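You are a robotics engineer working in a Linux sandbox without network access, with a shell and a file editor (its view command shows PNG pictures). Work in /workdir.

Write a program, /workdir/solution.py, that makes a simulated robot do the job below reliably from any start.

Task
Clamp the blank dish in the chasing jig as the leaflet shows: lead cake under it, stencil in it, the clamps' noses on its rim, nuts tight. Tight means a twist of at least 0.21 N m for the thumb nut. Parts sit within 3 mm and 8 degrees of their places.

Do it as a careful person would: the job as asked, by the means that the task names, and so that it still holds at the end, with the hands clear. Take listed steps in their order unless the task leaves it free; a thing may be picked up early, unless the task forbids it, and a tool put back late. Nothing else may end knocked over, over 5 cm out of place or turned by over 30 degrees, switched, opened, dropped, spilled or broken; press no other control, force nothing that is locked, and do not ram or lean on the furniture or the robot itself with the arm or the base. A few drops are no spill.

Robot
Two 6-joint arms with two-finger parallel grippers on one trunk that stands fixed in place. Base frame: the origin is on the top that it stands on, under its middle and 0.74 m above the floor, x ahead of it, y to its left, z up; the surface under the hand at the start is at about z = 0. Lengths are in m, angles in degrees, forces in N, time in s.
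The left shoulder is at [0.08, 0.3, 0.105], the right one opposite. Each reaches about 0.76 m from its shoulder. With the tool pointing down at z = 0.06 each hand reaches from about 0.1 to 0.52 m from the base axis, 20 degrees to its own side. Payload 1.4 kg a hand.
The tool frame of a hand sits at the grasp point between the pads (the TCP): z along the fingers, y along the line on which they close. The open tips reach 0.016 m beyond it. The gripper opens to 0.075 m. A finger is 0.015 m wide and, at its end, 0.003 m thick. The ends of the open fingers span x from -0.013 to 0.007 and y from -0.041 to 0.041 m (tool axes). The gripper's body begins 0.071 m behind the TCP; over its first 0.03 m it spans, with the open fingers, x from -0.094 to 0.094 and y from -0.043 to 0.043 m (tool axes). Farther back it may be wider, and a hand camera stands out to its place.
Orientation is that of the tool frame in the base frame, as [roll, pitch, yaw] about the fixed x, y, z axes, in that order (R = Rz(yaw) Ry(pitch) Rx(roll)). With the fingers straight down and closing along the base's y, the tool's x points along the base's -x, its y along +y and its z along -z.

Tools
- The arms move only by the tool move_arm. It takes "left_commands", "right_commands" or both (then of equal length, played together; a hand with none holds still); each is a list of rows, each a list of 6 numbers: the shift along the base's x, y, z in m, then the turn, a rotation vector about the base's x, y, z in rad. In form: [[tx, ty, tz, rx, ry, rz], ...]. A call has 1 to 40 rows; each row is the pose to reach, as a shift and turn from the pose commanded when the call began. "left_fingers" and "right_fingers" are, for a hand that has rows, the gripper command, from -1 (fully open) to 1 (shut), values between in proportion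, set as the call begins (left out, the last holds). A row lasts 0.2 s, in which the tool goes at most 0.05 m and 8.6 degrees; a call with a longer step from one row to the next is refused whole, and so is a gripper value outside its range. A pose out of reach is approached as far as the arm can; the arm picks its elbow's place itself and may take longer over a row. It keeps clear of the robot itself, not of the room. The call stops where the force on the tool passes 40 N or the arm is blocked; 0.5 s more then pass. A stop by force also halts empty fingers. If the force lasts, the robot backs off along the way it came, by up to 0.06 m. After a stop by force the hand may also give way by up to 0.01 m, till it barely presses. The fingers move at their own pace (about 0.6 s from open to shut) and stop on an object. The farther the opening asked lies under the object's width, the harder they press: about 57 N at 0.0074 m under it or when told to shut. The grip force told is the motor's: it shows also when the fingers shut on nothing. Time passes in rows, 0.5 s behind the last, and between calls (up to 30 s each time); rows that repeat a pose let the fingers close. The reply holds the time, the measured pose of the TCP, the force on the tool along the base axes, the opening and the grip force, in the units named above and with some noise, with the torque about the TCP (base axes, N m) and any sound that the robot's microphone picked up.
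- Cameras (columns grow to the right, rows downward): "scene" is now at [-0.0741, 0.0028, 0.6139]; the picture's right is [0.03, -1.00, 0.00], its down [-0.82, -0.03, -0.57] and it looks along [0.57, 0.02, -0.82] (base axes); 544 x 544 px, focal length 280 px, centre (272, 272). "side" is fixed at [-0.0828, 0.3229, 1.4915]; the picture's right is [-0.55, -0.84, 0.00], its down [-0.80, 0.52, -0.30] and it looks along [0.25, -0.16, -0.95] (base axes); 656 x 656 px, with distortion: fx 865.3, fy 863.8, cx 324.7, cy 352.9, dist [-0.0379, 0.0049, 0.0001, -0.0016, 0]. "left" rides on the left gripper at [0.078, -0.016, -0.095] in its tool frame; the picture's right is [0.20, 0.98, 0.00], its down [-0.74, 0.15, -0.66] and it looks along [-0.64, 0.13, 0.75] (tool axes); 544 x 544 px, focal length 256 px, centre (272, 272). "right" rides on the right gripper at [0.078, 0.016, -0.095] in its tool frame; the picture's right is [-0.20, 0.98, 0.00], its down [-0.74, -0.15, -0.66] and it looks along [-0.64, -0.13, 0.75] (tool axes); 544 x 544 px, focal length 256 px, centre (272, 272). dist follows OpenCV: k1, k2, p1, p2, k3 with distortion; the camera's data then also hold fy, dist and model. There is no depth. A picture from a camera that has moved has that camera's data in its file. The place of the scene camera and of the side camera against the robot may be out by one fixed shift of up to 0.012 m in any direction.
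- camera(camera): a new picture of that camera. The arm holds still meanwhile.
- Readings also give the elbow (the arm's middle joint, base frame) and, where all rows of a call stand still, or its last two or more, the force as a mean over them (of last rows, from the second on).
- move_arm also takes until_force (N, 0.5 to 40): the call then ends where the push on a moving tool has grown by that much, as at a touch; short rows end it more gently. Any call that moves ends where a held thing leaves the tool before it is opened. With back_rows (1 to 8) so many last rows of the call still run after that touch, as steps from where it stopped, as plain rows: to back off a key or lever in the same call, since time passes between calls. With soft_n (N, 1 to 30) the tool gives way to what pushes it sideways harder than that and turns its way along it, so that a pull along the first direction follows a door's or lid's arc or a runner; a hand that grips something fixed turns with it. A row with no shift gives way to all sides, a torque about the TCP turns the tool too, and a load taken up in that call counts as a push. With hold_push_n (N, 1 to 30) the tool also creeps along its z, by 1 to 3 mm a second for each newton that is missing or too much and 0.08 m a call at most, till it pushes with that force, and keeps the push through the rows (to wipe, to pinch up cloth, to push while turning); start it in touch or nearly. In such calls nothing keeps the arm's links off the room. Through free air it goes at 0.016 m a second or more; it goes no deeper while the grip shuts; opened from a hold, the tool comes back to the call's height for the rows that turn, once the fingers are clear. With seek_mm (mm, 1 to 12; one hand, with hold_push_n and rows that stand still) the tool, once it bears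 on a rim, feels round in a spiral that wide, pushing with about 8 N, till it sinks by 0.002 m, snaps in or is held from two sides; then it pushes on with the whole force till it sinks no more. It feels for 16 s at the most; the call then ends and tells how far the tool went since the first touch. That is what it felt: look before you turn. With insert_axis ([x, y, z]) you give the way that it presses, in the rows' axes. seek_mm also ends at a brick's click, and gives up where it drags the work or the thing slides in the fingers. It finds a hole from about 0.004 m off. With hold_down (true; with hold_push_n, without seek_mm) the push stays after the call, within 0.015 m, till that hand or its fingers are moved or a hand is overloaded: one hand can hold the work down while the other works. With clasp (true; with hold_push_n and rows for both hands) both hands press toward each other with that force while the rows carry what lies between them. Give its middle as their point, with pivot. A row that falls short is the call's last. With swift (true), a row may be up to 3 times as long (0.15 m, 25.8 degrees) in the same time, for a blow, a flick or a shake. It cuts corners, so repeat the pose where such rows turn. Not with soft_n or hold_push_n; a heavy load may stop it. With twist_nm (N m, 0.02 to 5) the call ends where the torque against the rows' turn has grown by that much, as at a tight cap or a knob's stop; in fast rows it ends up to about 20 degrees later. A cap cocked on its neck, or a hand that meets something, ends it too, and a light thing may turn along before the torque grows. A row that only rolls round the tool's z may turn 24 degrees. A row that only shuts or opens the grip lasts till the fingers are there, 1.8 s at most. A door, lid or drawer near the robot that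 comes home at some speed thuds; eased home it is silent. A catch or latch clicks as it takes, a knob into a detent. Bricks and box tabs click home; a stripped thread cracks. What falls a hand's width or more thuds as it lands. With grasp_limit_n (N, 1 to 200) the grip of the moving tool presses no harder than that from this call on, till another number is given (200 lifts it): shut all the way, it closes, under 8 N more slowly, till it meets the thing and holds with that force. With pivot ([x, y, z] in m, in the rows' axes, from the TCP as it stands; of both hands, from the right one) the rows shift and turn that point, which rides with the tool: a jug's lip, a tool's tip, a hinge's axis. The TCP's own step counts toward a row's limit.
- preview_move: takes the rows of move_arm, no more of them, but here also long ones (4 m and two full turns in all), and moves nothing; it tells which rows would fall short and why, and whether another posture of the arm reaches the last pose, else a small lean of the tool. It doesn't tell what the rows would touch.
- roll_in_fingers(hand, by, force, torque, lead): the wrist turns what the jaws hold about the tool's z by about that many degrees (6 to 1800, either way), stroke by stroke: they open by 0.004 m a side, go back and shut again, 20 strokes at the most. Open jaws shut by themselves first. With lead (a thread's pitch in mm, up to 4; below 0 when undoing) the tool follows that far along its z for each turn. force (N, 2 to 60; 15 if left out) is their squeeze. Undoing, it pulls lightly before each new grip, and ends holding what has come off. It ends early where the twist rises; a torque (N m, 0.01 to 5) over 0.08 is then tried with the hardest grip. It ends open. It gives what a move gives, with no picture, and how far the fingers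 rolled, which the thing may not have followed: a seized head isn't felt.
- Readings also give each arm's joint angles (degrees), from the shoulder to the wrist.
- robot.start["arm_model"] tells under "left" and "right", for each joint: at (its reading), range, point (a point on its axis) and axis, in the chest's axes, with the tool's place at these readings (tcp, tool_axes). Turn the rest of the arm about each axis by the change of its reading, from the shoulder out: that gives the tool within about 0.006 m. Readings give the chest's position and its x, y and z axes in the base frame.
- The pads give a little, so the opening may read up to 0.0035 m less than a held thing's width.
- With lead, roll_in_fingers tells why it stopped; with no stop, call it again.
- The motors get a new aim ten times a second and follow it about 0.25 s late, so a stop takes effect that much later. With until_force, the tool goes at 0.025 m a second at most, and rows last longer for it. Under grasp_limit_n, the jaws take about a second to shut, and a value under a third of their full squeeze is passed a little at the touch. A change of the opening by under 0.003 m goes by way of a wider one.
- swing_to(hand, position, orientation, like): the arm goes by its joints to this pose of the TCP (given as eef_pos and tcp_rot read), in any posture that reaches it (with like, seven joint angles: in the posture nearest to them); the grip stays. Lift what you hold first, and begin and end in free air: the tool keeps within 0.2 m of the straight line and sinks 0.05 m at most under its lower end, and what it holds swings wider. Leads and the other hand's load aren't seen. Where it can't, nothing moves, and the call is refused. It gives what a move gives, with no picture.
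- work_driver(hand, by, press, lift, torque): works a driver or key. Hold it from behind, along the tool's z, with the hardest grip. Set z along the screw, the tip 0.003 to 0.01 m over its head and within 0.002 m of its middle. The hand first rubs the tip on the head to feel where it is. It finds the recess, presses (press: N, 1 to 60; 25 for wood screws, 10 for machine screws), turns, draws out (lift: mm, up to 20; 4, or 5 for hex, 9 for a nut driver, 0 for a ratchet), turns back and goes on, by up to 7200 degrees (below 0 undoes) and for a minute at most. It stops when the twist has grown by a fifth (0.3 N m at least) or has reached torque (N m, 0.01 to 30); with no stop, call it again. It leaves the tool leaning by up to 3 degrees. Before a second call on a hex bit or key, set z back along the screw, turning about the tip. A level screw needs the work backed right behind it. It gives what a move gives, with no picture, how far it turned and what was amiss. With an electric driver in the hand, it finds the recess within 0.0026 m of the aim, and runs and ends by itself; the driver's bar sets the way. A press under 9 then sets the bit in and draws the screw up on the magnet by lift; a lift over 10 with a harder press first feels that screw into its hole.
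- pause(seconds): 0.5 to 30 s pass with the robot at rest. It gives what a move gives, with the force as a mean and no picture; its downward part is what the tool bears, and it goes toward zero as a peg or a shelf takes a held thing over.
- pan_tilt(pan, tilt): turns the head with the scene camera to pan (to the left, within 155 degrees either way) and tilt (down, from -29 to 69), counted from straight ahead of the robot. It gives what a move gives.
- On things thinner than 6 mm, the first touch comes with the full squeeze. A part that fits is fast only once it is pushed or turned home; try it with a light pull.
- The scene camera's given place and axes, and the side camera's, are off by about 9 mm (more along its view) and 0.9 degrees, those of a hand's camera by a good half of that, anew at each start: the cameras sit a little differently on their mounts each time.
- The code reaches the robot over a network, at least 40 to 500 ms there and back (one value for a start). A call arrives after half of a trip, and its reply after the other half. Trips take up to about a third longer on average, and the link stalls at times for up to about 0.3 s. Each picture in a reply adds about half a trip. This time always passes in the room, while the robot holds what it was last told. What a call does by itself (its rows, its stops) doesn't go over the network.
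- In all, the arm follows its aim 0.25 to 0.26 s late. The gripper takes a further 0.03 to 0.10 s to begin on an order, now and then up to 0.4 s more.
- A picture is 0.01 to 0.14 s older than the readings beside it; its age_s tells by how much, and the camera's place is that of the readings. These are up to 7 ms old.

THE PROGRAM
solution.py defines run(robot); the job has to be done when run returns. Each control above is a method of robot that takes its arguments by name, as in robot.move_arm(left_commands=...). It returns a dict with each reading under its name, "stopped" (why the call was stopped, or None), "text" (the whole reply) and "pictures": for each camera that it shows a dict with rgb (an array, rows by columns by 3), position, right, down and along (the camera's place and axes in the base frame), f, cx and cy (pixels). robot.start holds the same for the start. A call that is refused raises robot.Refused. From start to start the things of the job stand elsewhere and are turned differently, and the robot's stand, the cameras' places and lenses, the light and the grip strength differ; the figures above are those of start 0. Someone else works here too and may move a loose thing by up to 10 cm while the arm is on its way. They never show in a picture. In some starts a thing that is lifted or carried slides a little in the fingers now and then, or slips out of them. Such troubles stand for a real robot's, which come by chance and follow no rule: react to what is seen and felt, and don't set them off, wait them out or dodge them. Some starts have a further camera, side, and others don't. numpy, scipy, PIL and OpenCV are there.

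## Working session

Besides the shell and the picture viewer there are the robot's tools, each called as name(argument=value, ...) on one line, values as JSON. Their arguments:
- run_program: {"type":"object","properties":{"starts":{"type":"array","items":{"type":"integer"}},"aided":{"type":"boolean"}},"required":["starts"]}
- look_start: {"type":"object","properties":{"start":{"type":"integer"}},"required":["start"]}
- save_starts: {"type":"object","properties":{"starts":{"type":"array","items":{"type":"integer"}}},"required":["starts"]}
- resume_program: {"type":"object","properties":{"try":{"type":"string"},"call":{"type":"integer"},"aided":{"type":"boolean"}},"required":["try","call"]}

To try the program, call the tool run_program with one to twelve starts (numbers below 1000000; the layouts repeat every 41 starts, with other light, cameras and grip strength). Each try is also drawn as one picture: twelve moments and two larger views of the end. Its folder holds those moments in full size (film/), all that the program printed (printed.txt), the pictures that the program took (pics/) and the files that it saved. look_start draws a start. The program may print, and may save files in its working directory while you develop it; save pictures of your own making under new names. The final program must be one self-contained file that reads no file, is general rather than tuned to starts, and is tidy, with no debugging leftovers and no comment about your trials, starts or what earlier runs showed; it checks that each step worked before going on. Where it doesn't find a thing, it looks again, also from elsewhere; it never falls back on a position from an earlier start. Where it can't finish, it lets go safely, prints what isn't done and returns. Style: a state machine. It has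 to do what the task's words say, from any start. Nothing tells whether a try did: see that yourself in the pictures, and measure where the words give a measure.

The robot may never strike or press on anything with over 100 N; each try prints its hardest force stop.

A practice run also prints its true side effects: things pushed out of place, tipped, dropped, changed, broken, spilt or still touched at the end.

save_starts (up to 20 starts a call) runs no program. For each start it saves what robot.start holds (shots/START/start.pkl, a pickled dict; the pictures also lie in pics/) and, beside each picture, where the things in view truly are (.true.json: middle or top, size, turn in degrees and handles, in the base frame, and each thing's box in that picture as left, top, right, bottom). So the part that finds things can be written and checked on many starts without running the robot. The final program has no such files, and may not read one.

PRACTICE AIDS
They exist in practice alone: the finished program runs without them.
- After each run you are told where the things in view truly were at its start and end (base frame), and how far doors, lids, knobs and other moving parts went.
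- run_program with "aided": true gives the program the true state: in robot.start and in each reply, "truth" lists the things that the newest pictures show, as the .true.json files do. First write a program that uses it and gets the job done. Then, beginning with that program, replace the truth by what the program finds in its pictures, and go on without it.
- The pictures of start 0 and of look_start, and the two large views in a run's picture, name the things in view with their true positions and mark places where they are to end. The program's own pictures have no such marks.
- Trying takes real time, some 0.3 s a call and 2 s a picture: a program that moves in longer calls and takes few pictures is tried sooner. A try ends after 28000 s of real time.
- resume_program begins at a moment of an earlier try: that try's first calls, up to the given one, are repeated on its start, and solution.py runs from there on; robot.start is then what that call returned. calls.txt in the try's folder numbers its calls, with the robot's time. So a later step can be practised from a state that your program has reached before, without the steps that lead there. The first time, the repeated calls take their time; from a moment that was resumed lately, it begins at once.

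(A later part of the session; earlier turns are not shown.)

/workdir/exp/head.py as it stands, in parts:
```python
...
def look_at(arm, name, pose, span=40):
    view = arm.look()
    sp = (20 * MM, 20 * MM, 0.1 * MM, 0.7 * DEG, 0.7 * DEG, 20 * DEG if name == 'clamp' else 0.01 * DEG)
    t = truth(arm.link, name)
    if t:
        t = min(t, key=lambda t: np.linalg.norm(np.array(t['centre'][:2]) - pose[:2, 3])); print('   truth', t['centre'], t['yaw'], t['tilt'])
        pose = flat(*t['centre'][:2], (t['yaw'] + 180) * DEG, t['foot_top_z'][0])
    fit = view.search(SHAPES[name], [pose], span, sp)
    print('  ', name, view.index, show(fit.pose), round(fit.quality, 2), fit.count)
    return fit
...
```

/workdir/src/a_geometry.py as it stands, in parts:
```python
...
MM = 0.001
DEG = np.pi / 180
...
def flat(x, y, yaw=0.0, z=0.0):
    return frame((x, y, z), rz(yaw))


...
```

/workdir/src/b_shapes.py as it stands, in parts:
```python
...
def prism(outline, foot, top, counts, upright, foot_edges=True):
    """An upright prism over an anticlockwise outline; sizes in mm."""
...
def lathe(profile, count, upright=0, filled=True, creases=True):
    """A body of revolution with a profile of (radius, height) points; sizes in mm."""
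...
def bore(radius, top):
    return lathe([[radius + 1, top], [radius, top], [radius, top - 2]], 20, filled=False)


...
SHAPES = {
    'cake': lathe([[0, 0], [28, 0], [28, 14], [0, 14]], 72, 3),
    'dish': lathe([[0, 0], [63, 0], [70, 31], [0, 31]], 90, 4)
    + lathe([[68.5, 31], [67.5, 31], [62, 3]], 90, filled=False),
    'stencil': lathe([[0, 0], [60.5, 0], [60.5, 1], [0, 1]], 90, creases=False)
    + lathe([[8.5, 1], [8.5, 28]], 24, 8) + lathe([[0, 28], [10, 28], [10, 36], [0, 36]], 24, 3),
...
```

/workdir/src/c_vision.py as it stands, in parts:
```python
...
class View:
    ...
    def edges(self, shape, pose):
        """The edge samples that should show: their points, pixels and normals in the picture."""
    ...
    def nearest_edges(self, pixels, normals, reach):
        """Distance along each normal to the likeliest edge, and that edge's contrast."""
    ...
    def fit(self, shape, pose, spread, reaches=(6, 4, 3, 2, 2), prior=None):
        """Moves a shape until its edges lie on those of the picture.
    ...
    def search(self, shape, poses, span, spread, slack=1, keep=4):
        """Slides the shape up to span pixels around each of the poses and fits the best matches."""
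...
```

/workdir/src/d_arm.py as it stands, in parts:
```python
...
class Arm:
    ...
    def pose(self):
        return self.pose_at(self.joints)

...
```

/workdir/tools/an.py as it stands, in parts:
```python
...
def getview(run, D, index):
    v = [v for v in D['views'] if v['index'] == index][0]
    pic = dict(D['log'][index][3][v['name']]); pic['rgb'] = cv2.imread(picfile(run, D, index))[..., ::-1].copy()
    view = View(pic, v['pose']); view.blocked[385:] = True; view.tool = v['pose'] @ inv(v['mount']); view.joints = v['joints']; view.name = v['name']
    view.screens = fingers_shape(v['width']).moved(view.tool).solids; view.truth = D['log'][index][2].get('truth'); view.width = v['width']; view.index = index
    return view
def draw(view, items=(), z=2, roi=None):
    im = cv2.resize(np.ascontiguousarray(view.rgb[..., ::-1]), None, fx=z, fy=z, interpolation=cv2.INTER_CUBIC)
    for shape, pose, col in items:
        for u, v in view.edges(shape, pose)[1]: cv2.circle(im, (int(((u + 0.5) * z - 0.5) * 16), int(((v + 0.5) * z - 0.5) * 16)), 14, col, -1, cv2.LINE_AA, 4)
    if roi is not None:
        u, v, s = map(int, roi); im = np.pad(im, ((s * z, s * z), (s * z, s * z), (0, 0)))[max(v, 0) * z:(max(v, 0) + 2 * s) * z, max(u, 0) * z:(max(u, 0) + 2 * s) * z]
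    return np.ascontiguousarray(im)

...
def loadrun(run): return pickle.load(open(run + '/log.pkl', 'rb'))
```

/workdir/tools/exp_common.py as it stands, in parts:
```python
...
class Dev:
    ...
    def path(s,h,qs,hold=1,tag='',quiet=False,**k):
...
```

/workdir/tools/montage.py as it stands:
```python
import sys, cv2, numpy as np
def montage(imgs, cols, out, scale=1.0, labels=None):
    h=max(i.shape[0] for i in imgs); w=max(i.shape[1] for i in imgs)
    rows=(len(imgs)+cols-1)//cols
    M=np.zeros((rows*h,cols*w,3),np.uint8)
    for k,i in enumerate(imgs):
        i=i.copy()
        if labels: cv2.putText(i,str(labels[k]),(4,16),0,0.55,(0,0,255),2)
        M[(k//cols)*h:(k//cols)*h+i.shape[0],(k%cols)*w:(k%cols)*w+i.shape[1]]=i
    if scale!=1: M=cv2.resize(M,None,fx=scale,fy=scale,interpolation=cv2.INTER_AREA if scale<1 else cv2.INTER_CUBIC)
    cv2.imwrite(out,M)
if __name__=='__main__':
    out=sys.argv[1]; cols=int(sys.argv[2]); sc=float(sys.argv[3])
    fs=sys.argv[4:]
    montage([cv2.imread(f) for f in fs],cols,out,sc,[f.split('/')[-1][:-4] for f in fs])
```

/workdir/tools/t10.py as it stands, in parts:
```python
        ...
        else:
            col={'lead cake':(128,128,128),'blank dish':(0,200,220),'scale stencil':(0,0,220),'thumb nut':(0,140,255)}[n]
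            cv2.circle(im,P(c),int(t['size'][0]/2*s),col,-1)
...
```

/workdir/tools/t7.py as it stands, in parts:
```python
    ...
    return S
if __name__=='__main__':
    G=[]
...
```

View /workdir/v/a.png

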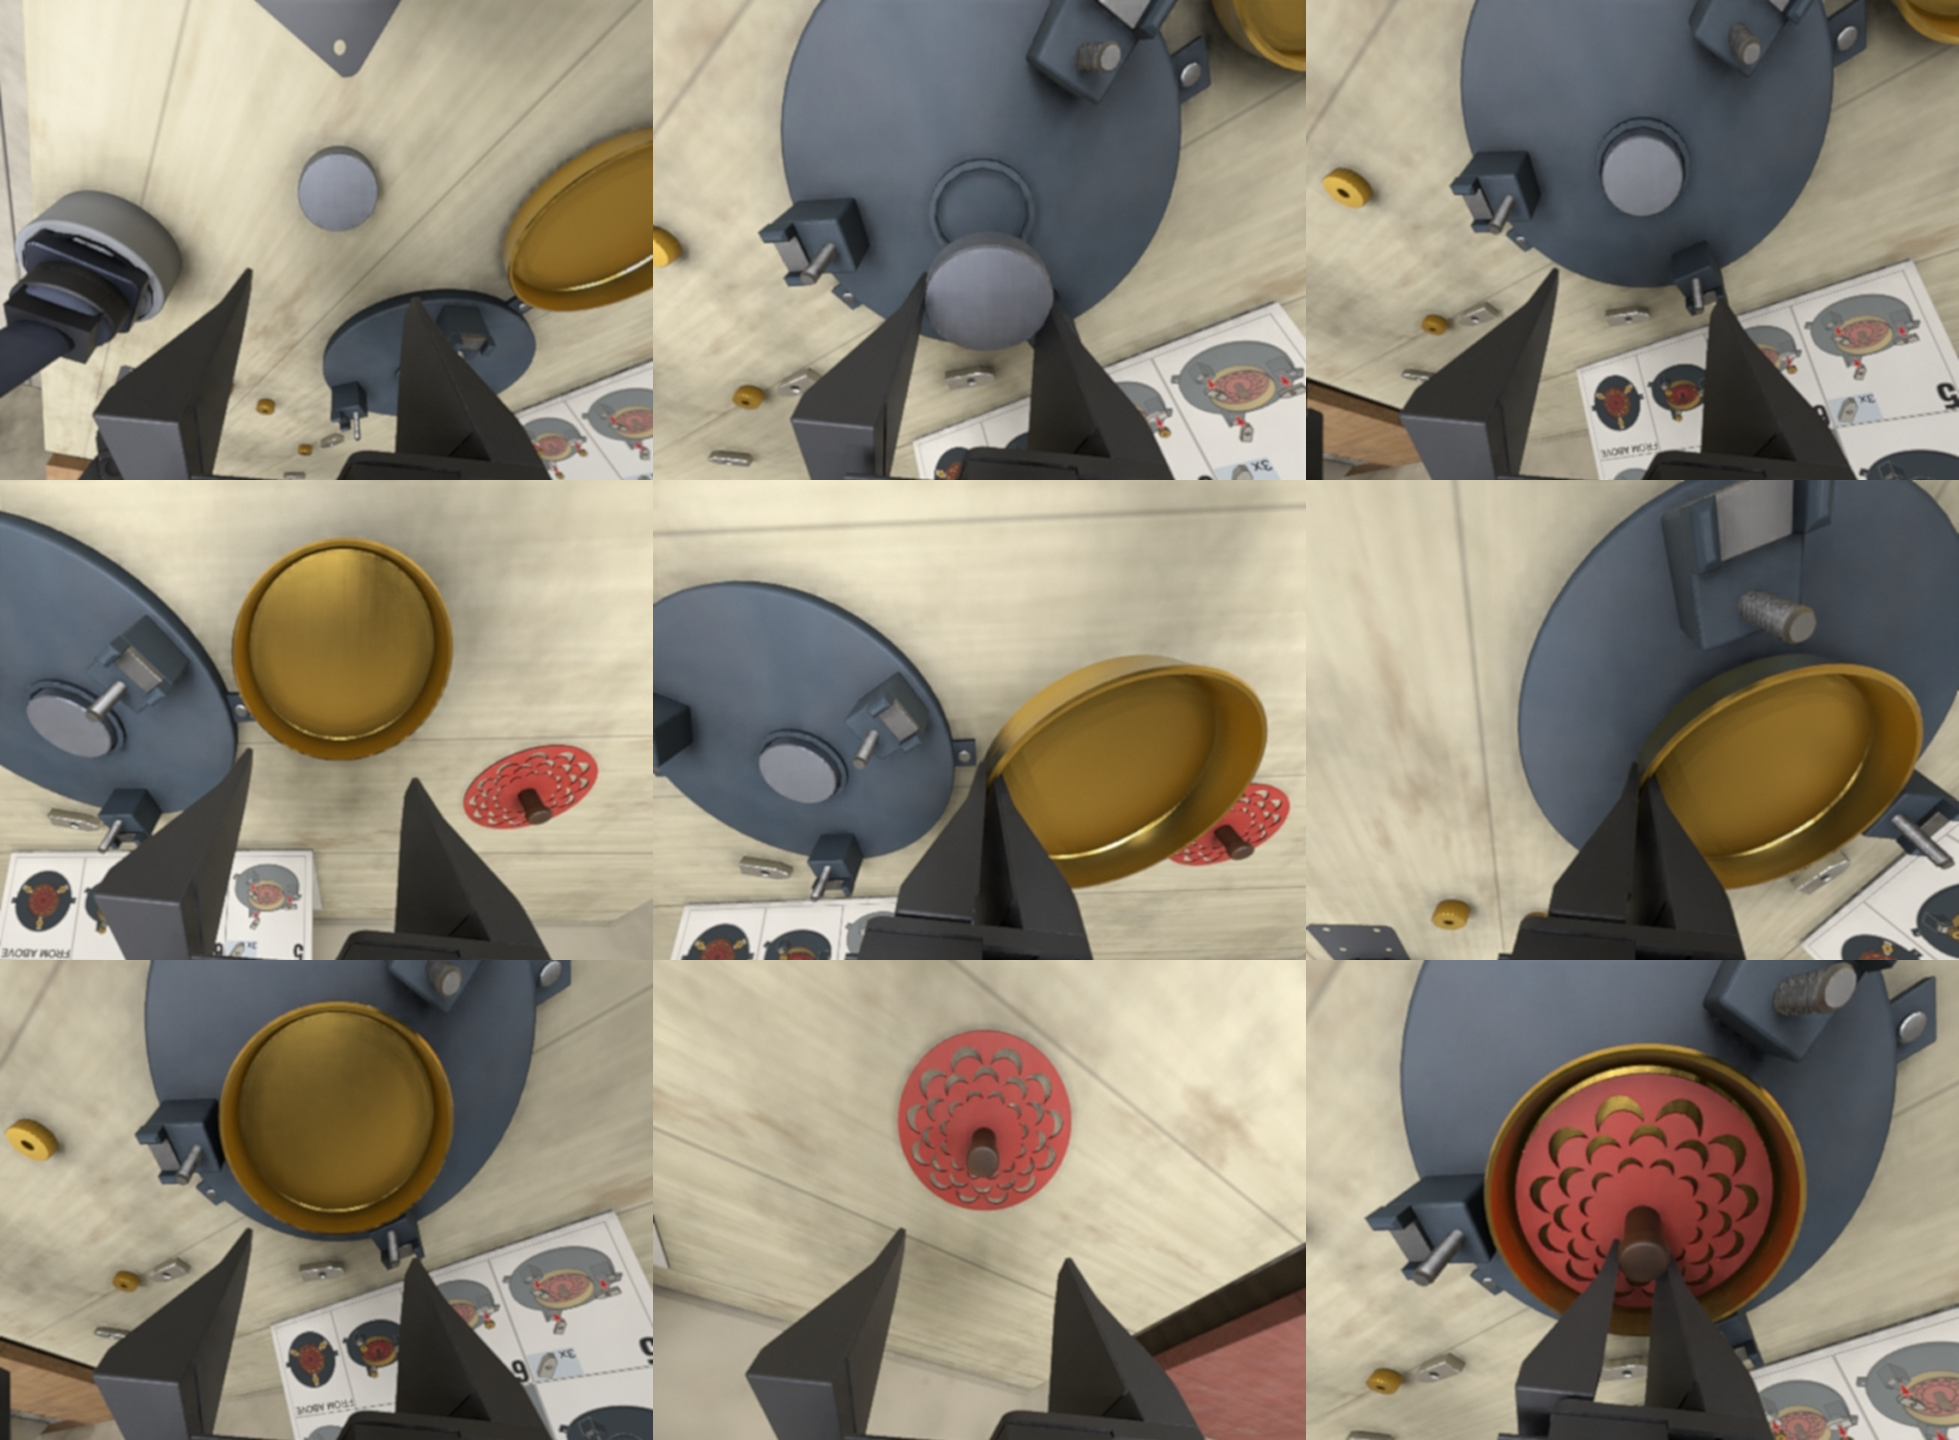

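```bash
cd /workdir && cat > tools/t13.py <<'E'
import sys; sys.path.insert(0,'tools')
from an import *
NAMES={'lead cake':'cake','blank dish':'dish','scale stencil':'stencil','strap clamp':'clamp','thumb nut':'nut'}
def cake(p): return lathe([[0,0],[p[0]-p[2],0],[p[0],p[2]],[p[0],p[1]-p[3]],[p[0]-p[3]*0.3,p[1]-p[3]*0.3],[p[0]-p[3],p[1]],[0,p[1]]],72,3,creases=False)
def dish(p): return lathe([[0,0],[p[0],p[1]],[p[2],p[3]],[p[4],p[5]],[p[4]-0.5,p[5]+0.7],[0,p[5]+0.7]],90,4,creases=False)+lathe([[p[6]+0.5,p[5]+0.7],[p[6],p[5]+0.7],[p[6]-p[7],8]],90,filled=False,creases=False)
def stencil(p): return lathe([[0,0],[p[0],0],[p[0],p[1]],[0,p[1]]],90,creases=False)+lathe([[0,1],[p[2],1],[p[3],p[4]],[p[5],p[6]],[p[5],p[7]-p[8]],[p[5]-p[8],p[7]],[0,p[7]]],24,6,creases=False)
def nut(p): return lathe([[0,0],[p[0]-p[2],0],[p[0],p[2]],[p[0],p[1]-p[3]],[p[0]-p[3],p[1]],[0,p[1]]],48,4,creases=False)+bore(p[4],p[1])
def clamp(p): return prism([[p[0],-p[1]],[p[0],p[1]],[p[2],p[3]],[-p[4],p[3]],[-p[4],-p[3]],[p[2],-p[3]]],p[5],p[6],[4,6,14,8,14,6],3)+bore(p[7],12)
MODELS=dict(cake=(cake,[28,14,1,1.5]),dish=(dish,[63,3,67,9,70,30,67.5,3]),stencil=(stencil,[60.5,1,8.5,8.5,26,10,30,36,1.5]),nut=(nut,[13.9,15,1,1,4.2]),clamp=(clamp,[24.8,3.9,12.8,9.9,25.8,0.3,11.7,4.7]))
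def cases(kind,runs,near=0.3):
    out=[]
    for r in runs:
        D=loadrun(r)
        for vv in D['views']:
            v=getview(r,D,vv['index'])
            for t in v.truth or []:
                if NAMES.get(t['name'])!=kind or 'box' not in t: continue
                if t['tilt']>1 and kind!='dish': continue
                T=flat(*t['centre'][:2],(t['yaw']+180)*DEG,t['foot_top_z'][0])
                if np.linalg.norm(T[:3,3]-v.pose[:3,3])>near: continue
                table=abs(T[2,3])<0.001
                sp=(5*MM,5*MM,(0.3 if table else 2)*MM)+((0.3*DEG,)*2 if t['tilt']<1 else (3*DEG,)*2)+(3*DEG if kind=='clamp' else 1e-4,)
                f=v.search(SHAPES[kind],[T],14,sp)
                if f.quality>(0.25 if kind=='dish' else 0.5) and f.count>0.2*len(SHAPES[kind].rows)/2: out.append((v,T,f.pose,sp,r[5:8]))
    return out
def score(shape,C,keep=False):
    tot=[]
    for i,(v,T,P,sp,r) in enumerate(C):
        f=v.fit(shape,P,sp,(3,2,2),prior=T)
        pts,px,n=v.edges(shape,f.pose); d,c=v.nearest_edges(px,n,2)
        tot.append(np.mean(np.clip(c/16,0,1)*np.exp(-0.5*(d/0.5)**2))-0.01*min(((f.pose[2,3]-T[2,3])/sp[2])**2,9))
        if keep: C[i]=(v,T,f.pose,sp,r)
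    return np.mean(tot)
if __name__=='__main__':
    kind=sys.argv[1]; make,p=MODELS[kind]; p=np.array(p,float)
    C=cases(kind,sys.argv[2:]); C=C[::len(C)//14+1]; print(kind,len(C),'old',score(SHAPES[kind],C))
    best=score(make(p),C,True); print(best)
    for step in (1.0,1.0,0.5,0.5,0.25,0.25):
        for i in range(len(p)):
            for s in (step,-step):
                while True:
                    q=p.copy(); q[i]+=s
                    if q[i]<=0: break
                    sc=score(make(q),C)
                    if sc>best+1e-3: best,p=sc,q
                    else: break
        best=score(make(p),C,True); print(step,p,round(best,3),flush=True)
    ims=[]
    for v,T,P,sp,r in C:
        f=v.fit(make(p),P,(5*MM,)*3+sp[3:],(3,2,2,2),prior=T); print(r,v.index,np.round((f.pose[:3,3]-T[:3,3])*1e3,1),round(T[2,3]*1e3),round(f.quality,2))
        px=v.edges(make(p),P)[1]; c=(px.max(0)+px.min(0))/2; h=int(np.ptp(px,axis=0).max()*0.6)+2; z=max(2,int(480/(2*h)))
        ims.append(cv2.resize(draw(v,[(make(p),P,(0,0,255) if kind!='stencil' else (0,255,0))],z,(*c,h)),(480,480)))
    montage(ims[:12],4,f'v/{kind}.png',1)
E
export OMP_NUM_THREADS=1 OPENBLAS_NUM_THREADS=1; (python3 tools/t13.py dish runs/008_start0 runs/010_start0 > v/d.txt; python3 tools/t13.py cake runs/008_start0 >> v/d.txt;  python3 tools/t13.py stencil runs/008_start0 runs/010_start0 >> v/d.txt) & (python3 tools/t13.py nut runs/008_start0 runs/009_start0 runs/010_start0 > v/n.txt; python3 tools/t13.py clamp runs/009_start0 runs/010_start0 >> v/n.txt); wait; cat v/d.txt v/n.txt
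```

```text
dish 0 old nan
nan
1.0 [63.   3.  67.   9.  70.  30.  67.5  3. ] nan
1.0 [63.   3.  67.   9.  70.  30.  67.5  3. ] nan
0.5 [63.   3.  67.   9.  70.  30.  67.5  3. ] nan
0.5 [63.   3.  67.   9.  70.  30.  67.5  3. ] nan
0.25 [63.   3.  67.   9.  70.  30.  67.5  3. ] nan
0.25 [63.   3.  67.   9.  70.  30.  67.5  3. ] nan
cake 0 old nan
nan
1.0 [28.  14.   1.   1.5] nan
1.0 [28.  14.   1.   1.5] nan
0.5 [28.  14.   1.   1.5] nan
0.5 [28.  14.   1.   1.5] nan
0.25 [28.  14.   1.   1.5] nan
0.25 [28.  14.   1.   1.5] nan
stencil 0 old nan
nan
1.0 [60.5  1.   8.5  8.5 26.  10.  30.  36.   1.5] nan
1.0 [60.5  1.   8.5  8.5 26.  10.  30.  36.   1.5] nan
0.5 [60.5  1.   8.5  8.5 26.  10.  30.  36.   1.5] nan
0.5 [60.5  1.   8.5  8.5 26.  10.  30.  36.   1.5] nan
0.25 [60.5  1.   8.5  8.5 26.  10.  30.  36.   1.5] nan
0.25 [60.5  1.   8.5  8.5 26.  10.  30.  36.   1.5] nan
nut 0 old nan
nan
1.0 [13.9 15.   1.   1.   4.2] nan
1.0 [13.9 15.   1.   1.   4.2] nan
0.5 [13.9 15.   1.   1.   4.2] nan
0.5 [13.9 15.   1.   1.   4.2] nan
0.25 [13.9 15.   1.   1.   4.2] nan
0.25 [13.9 15.   1.   1.   4.2] nan
clamp 0 old nan
nan
1.0 [24.8  3.9 12.8  9.9 25.8  0.3 11.7  4.7] nan
1.0 [24.8  3.9 12.8  9.9 25.8  0.3 11.7  4.7] nan
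0.5 [24.8  3.9 12.8  9.9 25.8  0.3 11.7  4.7] nan
0.5 [24.8  3.9 12.8  9.9 25.8  0.3 11.7  4.7] nan
0.25 [24.8  3.9 12.8  9.9 25.8  0.3 11.7  4.7] nan
0.25 [24.8  3.9 12.8  9.9 25.8  0.3 11.7  4.7] nan
numpy/_core/fromnumeric.py:3860: RuntimeWarning: Mean of empty slice.
  return _methods._mean(a, axis=axis, dtype=dtype,
numpy/_core/_methods.py:144: RuntimeWarning: invalid value encountered in scalar divide
  ret = ret.dtype.type(ret / rcount)
numpy/_core/fromnumeric.py:3860: RuntimeWarning: Mean of empty slice.
  return _methods._mean(a, axis=axis, dtype=dtype,
numpy/_core/_methods.py:144: RuntimeWarning: invalid value encountered in scalar divide
  ret = ret.dtype.type(ret / rcount)
Traceback (most recent call last):
  File "/workdir/tools/t13.py", line 53, in <module>
    montage(ims[:12],4,f'v/{kind}.png',1)
    ~~~~~~~^^^^^^^^^^^^^^^^^^^^^^^^^^^^^^
  File "/workdir/tools/montage.py", line 3, in montage
    h=max(i.shape[0] for i in imgs); w=max(i.shape[1] for i in imgs)
ValueError: max() iterable argument is empty
Traceback (most recent call last):
  File "/workdir/tools/t13.py", line 53, in <module>
    montage(ims[:12],4,f'v/{kind}.png',1)
    ~~~~~~~^^^^^^^^^^^^^^^^^^^^^^^^^^^^^^
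  File "/workdir/tools/montage.py", line 3, in montage
    h=max(i.shape[0] for i in imgs); w=max(i.shape[1] for i in imgs)
ValueError: max() iterable argument is empty
numpy/_core/fromnumeric.py:3860: RuntimeWarning: Mean of empty slice.
  return _methods._mean(a, axis=axis, dtype=dtype,
numpy/_core/_methods.py:144: RuntimeWarning: invalid value encountered in scalar divide
  ret = ret.dtype.type(ret / rcount)
Traceback (most recent call last):
  File "/workdir/tools/t13.py", line 53, in <module>
    montage(ims[:12],4,f'v/{kind}.png',1)
    ~~~~~~~^^^^^^^^^^^^^^^^^^^^^^^^^^^^^^
  File "/workdir/tools/montage.py", line 3, in montage
    h=max(i.shape[0] for i in imgs); w=max(i.shape[1] for i in imgs)
ValueError: max() iterable argument is empty
numpy/_core/fromnumeric.py:3860: RuntimeWarning: Mean of empty slice.
  return _methods._mean(a, axis=axis, dtype=dtype,
numpy/_core/_methods.py:144: RuntimeWarning: invalid value encountered in scalar divide
  ret = ret.dtype.type(ret / rcount)
Traceback (most recent call last):
  File "/workdir/tools/t13.py", line 53, in <module>
    montage(ims[:12],4,f'v/{kind}.png',1)
    ~~~~~~~^^^^^^^^^^^^^^^^^^^^^^^^^^^^^^
  File "/workdir/tools/montage.py", line 3, in montage
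    h=max(i.shape[0] for i in imgs); w=max(i.shape[1] for i in imgs)
ValueError: max() iterable argument is empty
numpy/_core/fromnumeric.py:3860: RuntimeWarning: Mean of empty slice.
  return _methods._mean(a, axis=axis, dtype=dtype,
numpy/_core/_methods.py:144: RuntimeWarning: invalid value encountered in scalar divide
  ret = ret.dtype.type(ret / rcount)
Traceback (most recent call last):
  File "/workdir/tools/t13.py", line 53, in <module>
    montage(ims[:12],4,f'v/{kind}.png',1)
    ~~~~~~~^^^^^^^^^^^^^^^^^^^^^^^^^^^^^^
  File "/workdir/tools/montage.py", line 3, in montage
    h=max(i.shape[0] for i in imgs); w=max(i.shape[1] for i in imgs)
ValueError: max() iterable argument is empty
```

```bash
cd /workdir && python3 - <<'E'
import sys; sys.path.insert(0,'tools')
from an import *
r='runs/008_start0'; D=loadrun(r); print(getview(r,D,18).truth)
E
sed -i "s/ or 'box' not in t: continue/: continue/" tools/t13.py
export OMP_NUM_THREADS=1 OPENBLAS_NUM_THREADS=1; (python3 tools/t13.py dish runs/008_start0 runs/010_start0 > v/d.txt; python3 tools/t13.py cake runs/008_start0 >> v/d.txt;  python3 tools/t13.py stencil runs/008_start0 runs/010_start0 >> v/d.txt) 2>/dev/null & (python3 tools/t13.py nut runs/008_start0 runs/009_start0 runs/010_start0 > v/n.txt; python3 tools/t13.py clamp runs/009_start0 runs/010_start0 >> v/n.txt) 2>/dev/null; wait; cat v/d.txt v/n.txt
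```

```text
[{'name': 'lead cake', 'centre': [0.123, 0.148, 0.007], 'size': [0.056, 0.056, 0.014], 'yaw': -20.0, 'tilt': 0, 'foot_top_z': [0.0, 0.014]}, {'name': 'blank dish', 'centre': [0.301, 0.239, 0.016], 'size': [0.14, 0.138, 0.031], 'yaw': -6.0, 'tilt': 0, 'foot_top_z': [0.0, 0.031]}, {'name': 'scale stencil', 'centre': [0.441, 0.428, 0.018], 'size': [0.121, 0.121, 0.036], 'yaw': 103.0, 'tilt': 0, 'foot_top_z': [0.0, 0.036]}, {'name': 'strap clamp', 'centre': [0.436, -0.465, 0.006], 'size': [0.051, 0.02, 0.012], 'yaw': 40.0, 'tilt': 0, 'foot_top_z': [0.0, 0.012]}, {'name': 'strap clamp', 'centre': [0.478, -0.076, 0.006], 'size': [0.051, 0.02, 0.012], 'yaw': -109.0, 'tilt': 0, 'foot_top_z': [0.0, 0.012]}, {'name': 'strap clamp', 'centre': [0.383, -0.237, 0.006], 'size': [0.051, 0.02, 0.012], 'yaw': 84.0, 'tilt': 0, 'foot_top_z': [0.0, 0.012]}, {'name': 'thumb nut', 'centre': [0.226, -0.182, 0.008], 'size': [0.028, 0.028, 0.015], 'yaw': -37.0, 'tilt': 0, 'foot_top_z': [0.0, 0.015]}, {'name': 'thumb nut', 'centre': [0.153, -0.165, 0.008], 'size': [0.028, 0.028, 0.015], 'yaw': -178.0, 'tilt': 0, 'foot_top_z': [0.0, 0.015]}, {'name': 'thumb nut', 'centre': [0.367, -0.3, 0.008], 'size': [0.028, 0.028, 0.015], 'yaw': 92.0, 'tilt': 0, 'foot_top_z': [0.0, 0.015]}, {'name': 'jig leaflet', 'centre': [0.642, -0.009, 0.133], 'size': [0.42, 0.193, 0.265], 'yaw': -89.0, 'tilt': 0, 'foot_top_z': [0.0, 0.265]}]
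dish 11 old 0.45115380351942314
0.47516608263987936
1.0 [64.   3.  67.   8.  71.  30.  67.5  3. ] 0.519
1.0 [63.   3.  67.   8.  71.  30.  67.5  2. ] 0.529
0.5 [63.   3.  67.   8.  71.  30.  67.5  2.5] 0.531
0.5 [63.5  3.  67.   8.  71.  30.  67.5  2.5] 0.532
0.25 [63.5  3.  67.   8.  71.  30.  67.5  2.5] 0.528
0.25 [63.75  3.   67.    8.   71.   30.   67.5   2.5 ] 0.531
008 13 [-5.2  2.6 -6.4] 0 0.5
008 64 [-1.2  3.8  4.1] 75 0.24
008 83 [3.  0.8 3.6] 20 0.62
008 104 [ 0.9 -1.3  0.3] 25 0.61
008 132 [ 2.4 -2.3 -1.2] 25 0.84
010 14 [ 0.6 -0.2 -1.4] 25 0.74
010 26 [-0.2 -0.1 -1.8] 25 0.78
010 36 [-0.6  0.2 -2.4] 25 0.76
010 51 [-1.1  0.8 -3.6] 25 0.55
010 61 [-2.   0.5 -3.2] 25 0.57
010 71 [-1.  -0.8 -3.1] 25 0.72
cake 4 old 0.648168558096875
0.734350536002571
1.0 [28.  14.   1.   0.5] 0.738
1.0 [28.  14.   1.   0.5] 0.737
0.5 [28.  13.5  1.   0.5] 0.742
0.5 [28.  13.5  1.   0.5] 0.744
0.25 [28.  13.5  1.   0.5] 0.743
0.25 [28.  13.5  1.   0.5] 0.743
008 18 [ 2.5 -1.8  0.2] 0 0.85
008 26 [ 2.   0.6 -0.3] 95 0.95
008 57 [ 1.1 -0.4  1.8] 16 0.77
008 64 [ 1.8  0.3 -4. ] 16 0.86
stencil 8 old 0.5406219539694723
0.589588973601487
1.0 [60.5  2.   8.5  8.5 26.  11.  30.  34.   0.5] 0.643
1.0 [60.5  2.   9.5  9.5 26.  11.  29.  34.   0.5] 0.659
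0.5 [60.5  2.   8.5 10.  26.  11.  29.  34.   0.5] 0.675
0.5 [60.5  2.   8.5 10.  26.  11.  29.  34.   0.5] 0.675
0.25 [60.25  2.25  8.5  10.   26.   10.75 28.75 34.    0.5 ] 0.684
0.25 [60.25  2.    8.25 10.   26.   10.75 28.75 33.75  0.5 ] 0.693
008 96 [ 0.3 -0.1 -0.7] 0 0.97
008 104 [ 0.2 -0.6  4.1] 96 0.86
010 13 [-0.5 -1.1  1.8] 34 0.69
010 23 [-1.1 -0.3  2. ] 34 0.72
010 31 [-1.1 -0.9  1.3] 34 0.74
010 50 [-1.   0.1  1.6] 34 0.88
010 57 [-1.5 -0.2  1.9] 34 0.87
010 68 [-2.5 -1.3  0.6] 34 0.82
nut 14 old 0.6051365703562901
0.7538891783082835
1.0 [13.9 15.   1.   1.   4.2] 0.754
1.0 [13.9 15.   1.   1.   4.2] 0.754
0.5 [13.9 15.   1.   1.   4.2] 0.752
0.5 [13.9 15.   1.   1.   4.2] 0.754
0.25 [13.9 15.   1.   1.   4.2] 0.753
0.25 [13.9 15.   1.   1.   4.2] 0.753
009 2 [-1.8 -3.1 -0. ] 0 0.95
009 4 [ 1.7 -0.6 -4.1] 0 0.74
009 10 [  1.7  -1.  -11.9] 0 0.99
010 2 [-0.9 -3.5  0.2] 0 0.7
010 4 [-0.7 -2.8 -2.3] 0 0.89
010 38 [ 2.5 -2.7 -2.8] 0 1.0
010 40 [-0.1 -2.8 -2.6] 0 0.77
010 45 [ 1.8 -1.9 -1.2] 100 0.9
010 50 [ 0.3  1.2 -0.8] 90 0.96
010 51 [ 0.3  1.1 -0.8] 90 0.97
010 57 [ 0.5  0.8 -1.2] 92 0.97
010 61 [ 1.1 -4.   1.5] 0 0.97
010 68 [ 0.5 -4.8  0.5] 0 0.95
010 71 [ 0.8 -4.8  1. ] 0 0.98
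clamp 9 old 0.5407613774844955
0.5735814542168982
1.0 [24.8  3.9 11.8  9.9 25.8  1.3 12.7  4.7] 0.628
1.0 [24.8  3.9 12.8  9.9 25.8  1.3 12.7  4.7] 0.65
0.5 [24.8  3.9 12.8  9.9 25.8  1.8 12.7  4.7] 0.655
0.5 [24.8  3.4 12.8  9.9 25.8  1.8 12.7  4.7] 0.659
0.25 [24.8  3.4 12.8  9.9 25.8  1.8 12.7  4.7] 0.657
0.25 [25.05  3.4  12.8   9.9  25.8   1.8  12.7   4.7 ] 0.66
009 2 [ 0.1  0.1 -3.4] 0 0.67
009 10 [ 0.2 -2.4 -0.8] 97 0.91
010 4 [-1.1 -2.3 -6. ] 0 0.89
010 26 [ 2.  -2.1 -0.5] 79 0.88
010 31 [ 2.  -0.8 -0.7] 56 0.83
010 45 [-2.9 -1.1 -1.5] 56 0.83
010 51 [ 1.4  0.9 -2. ] 56 0.7
010 61 [ 0.9  0.7 -1.5] 56 0.68
010 71 [-0.3 -0.2 -1.2] 56 0.74
```

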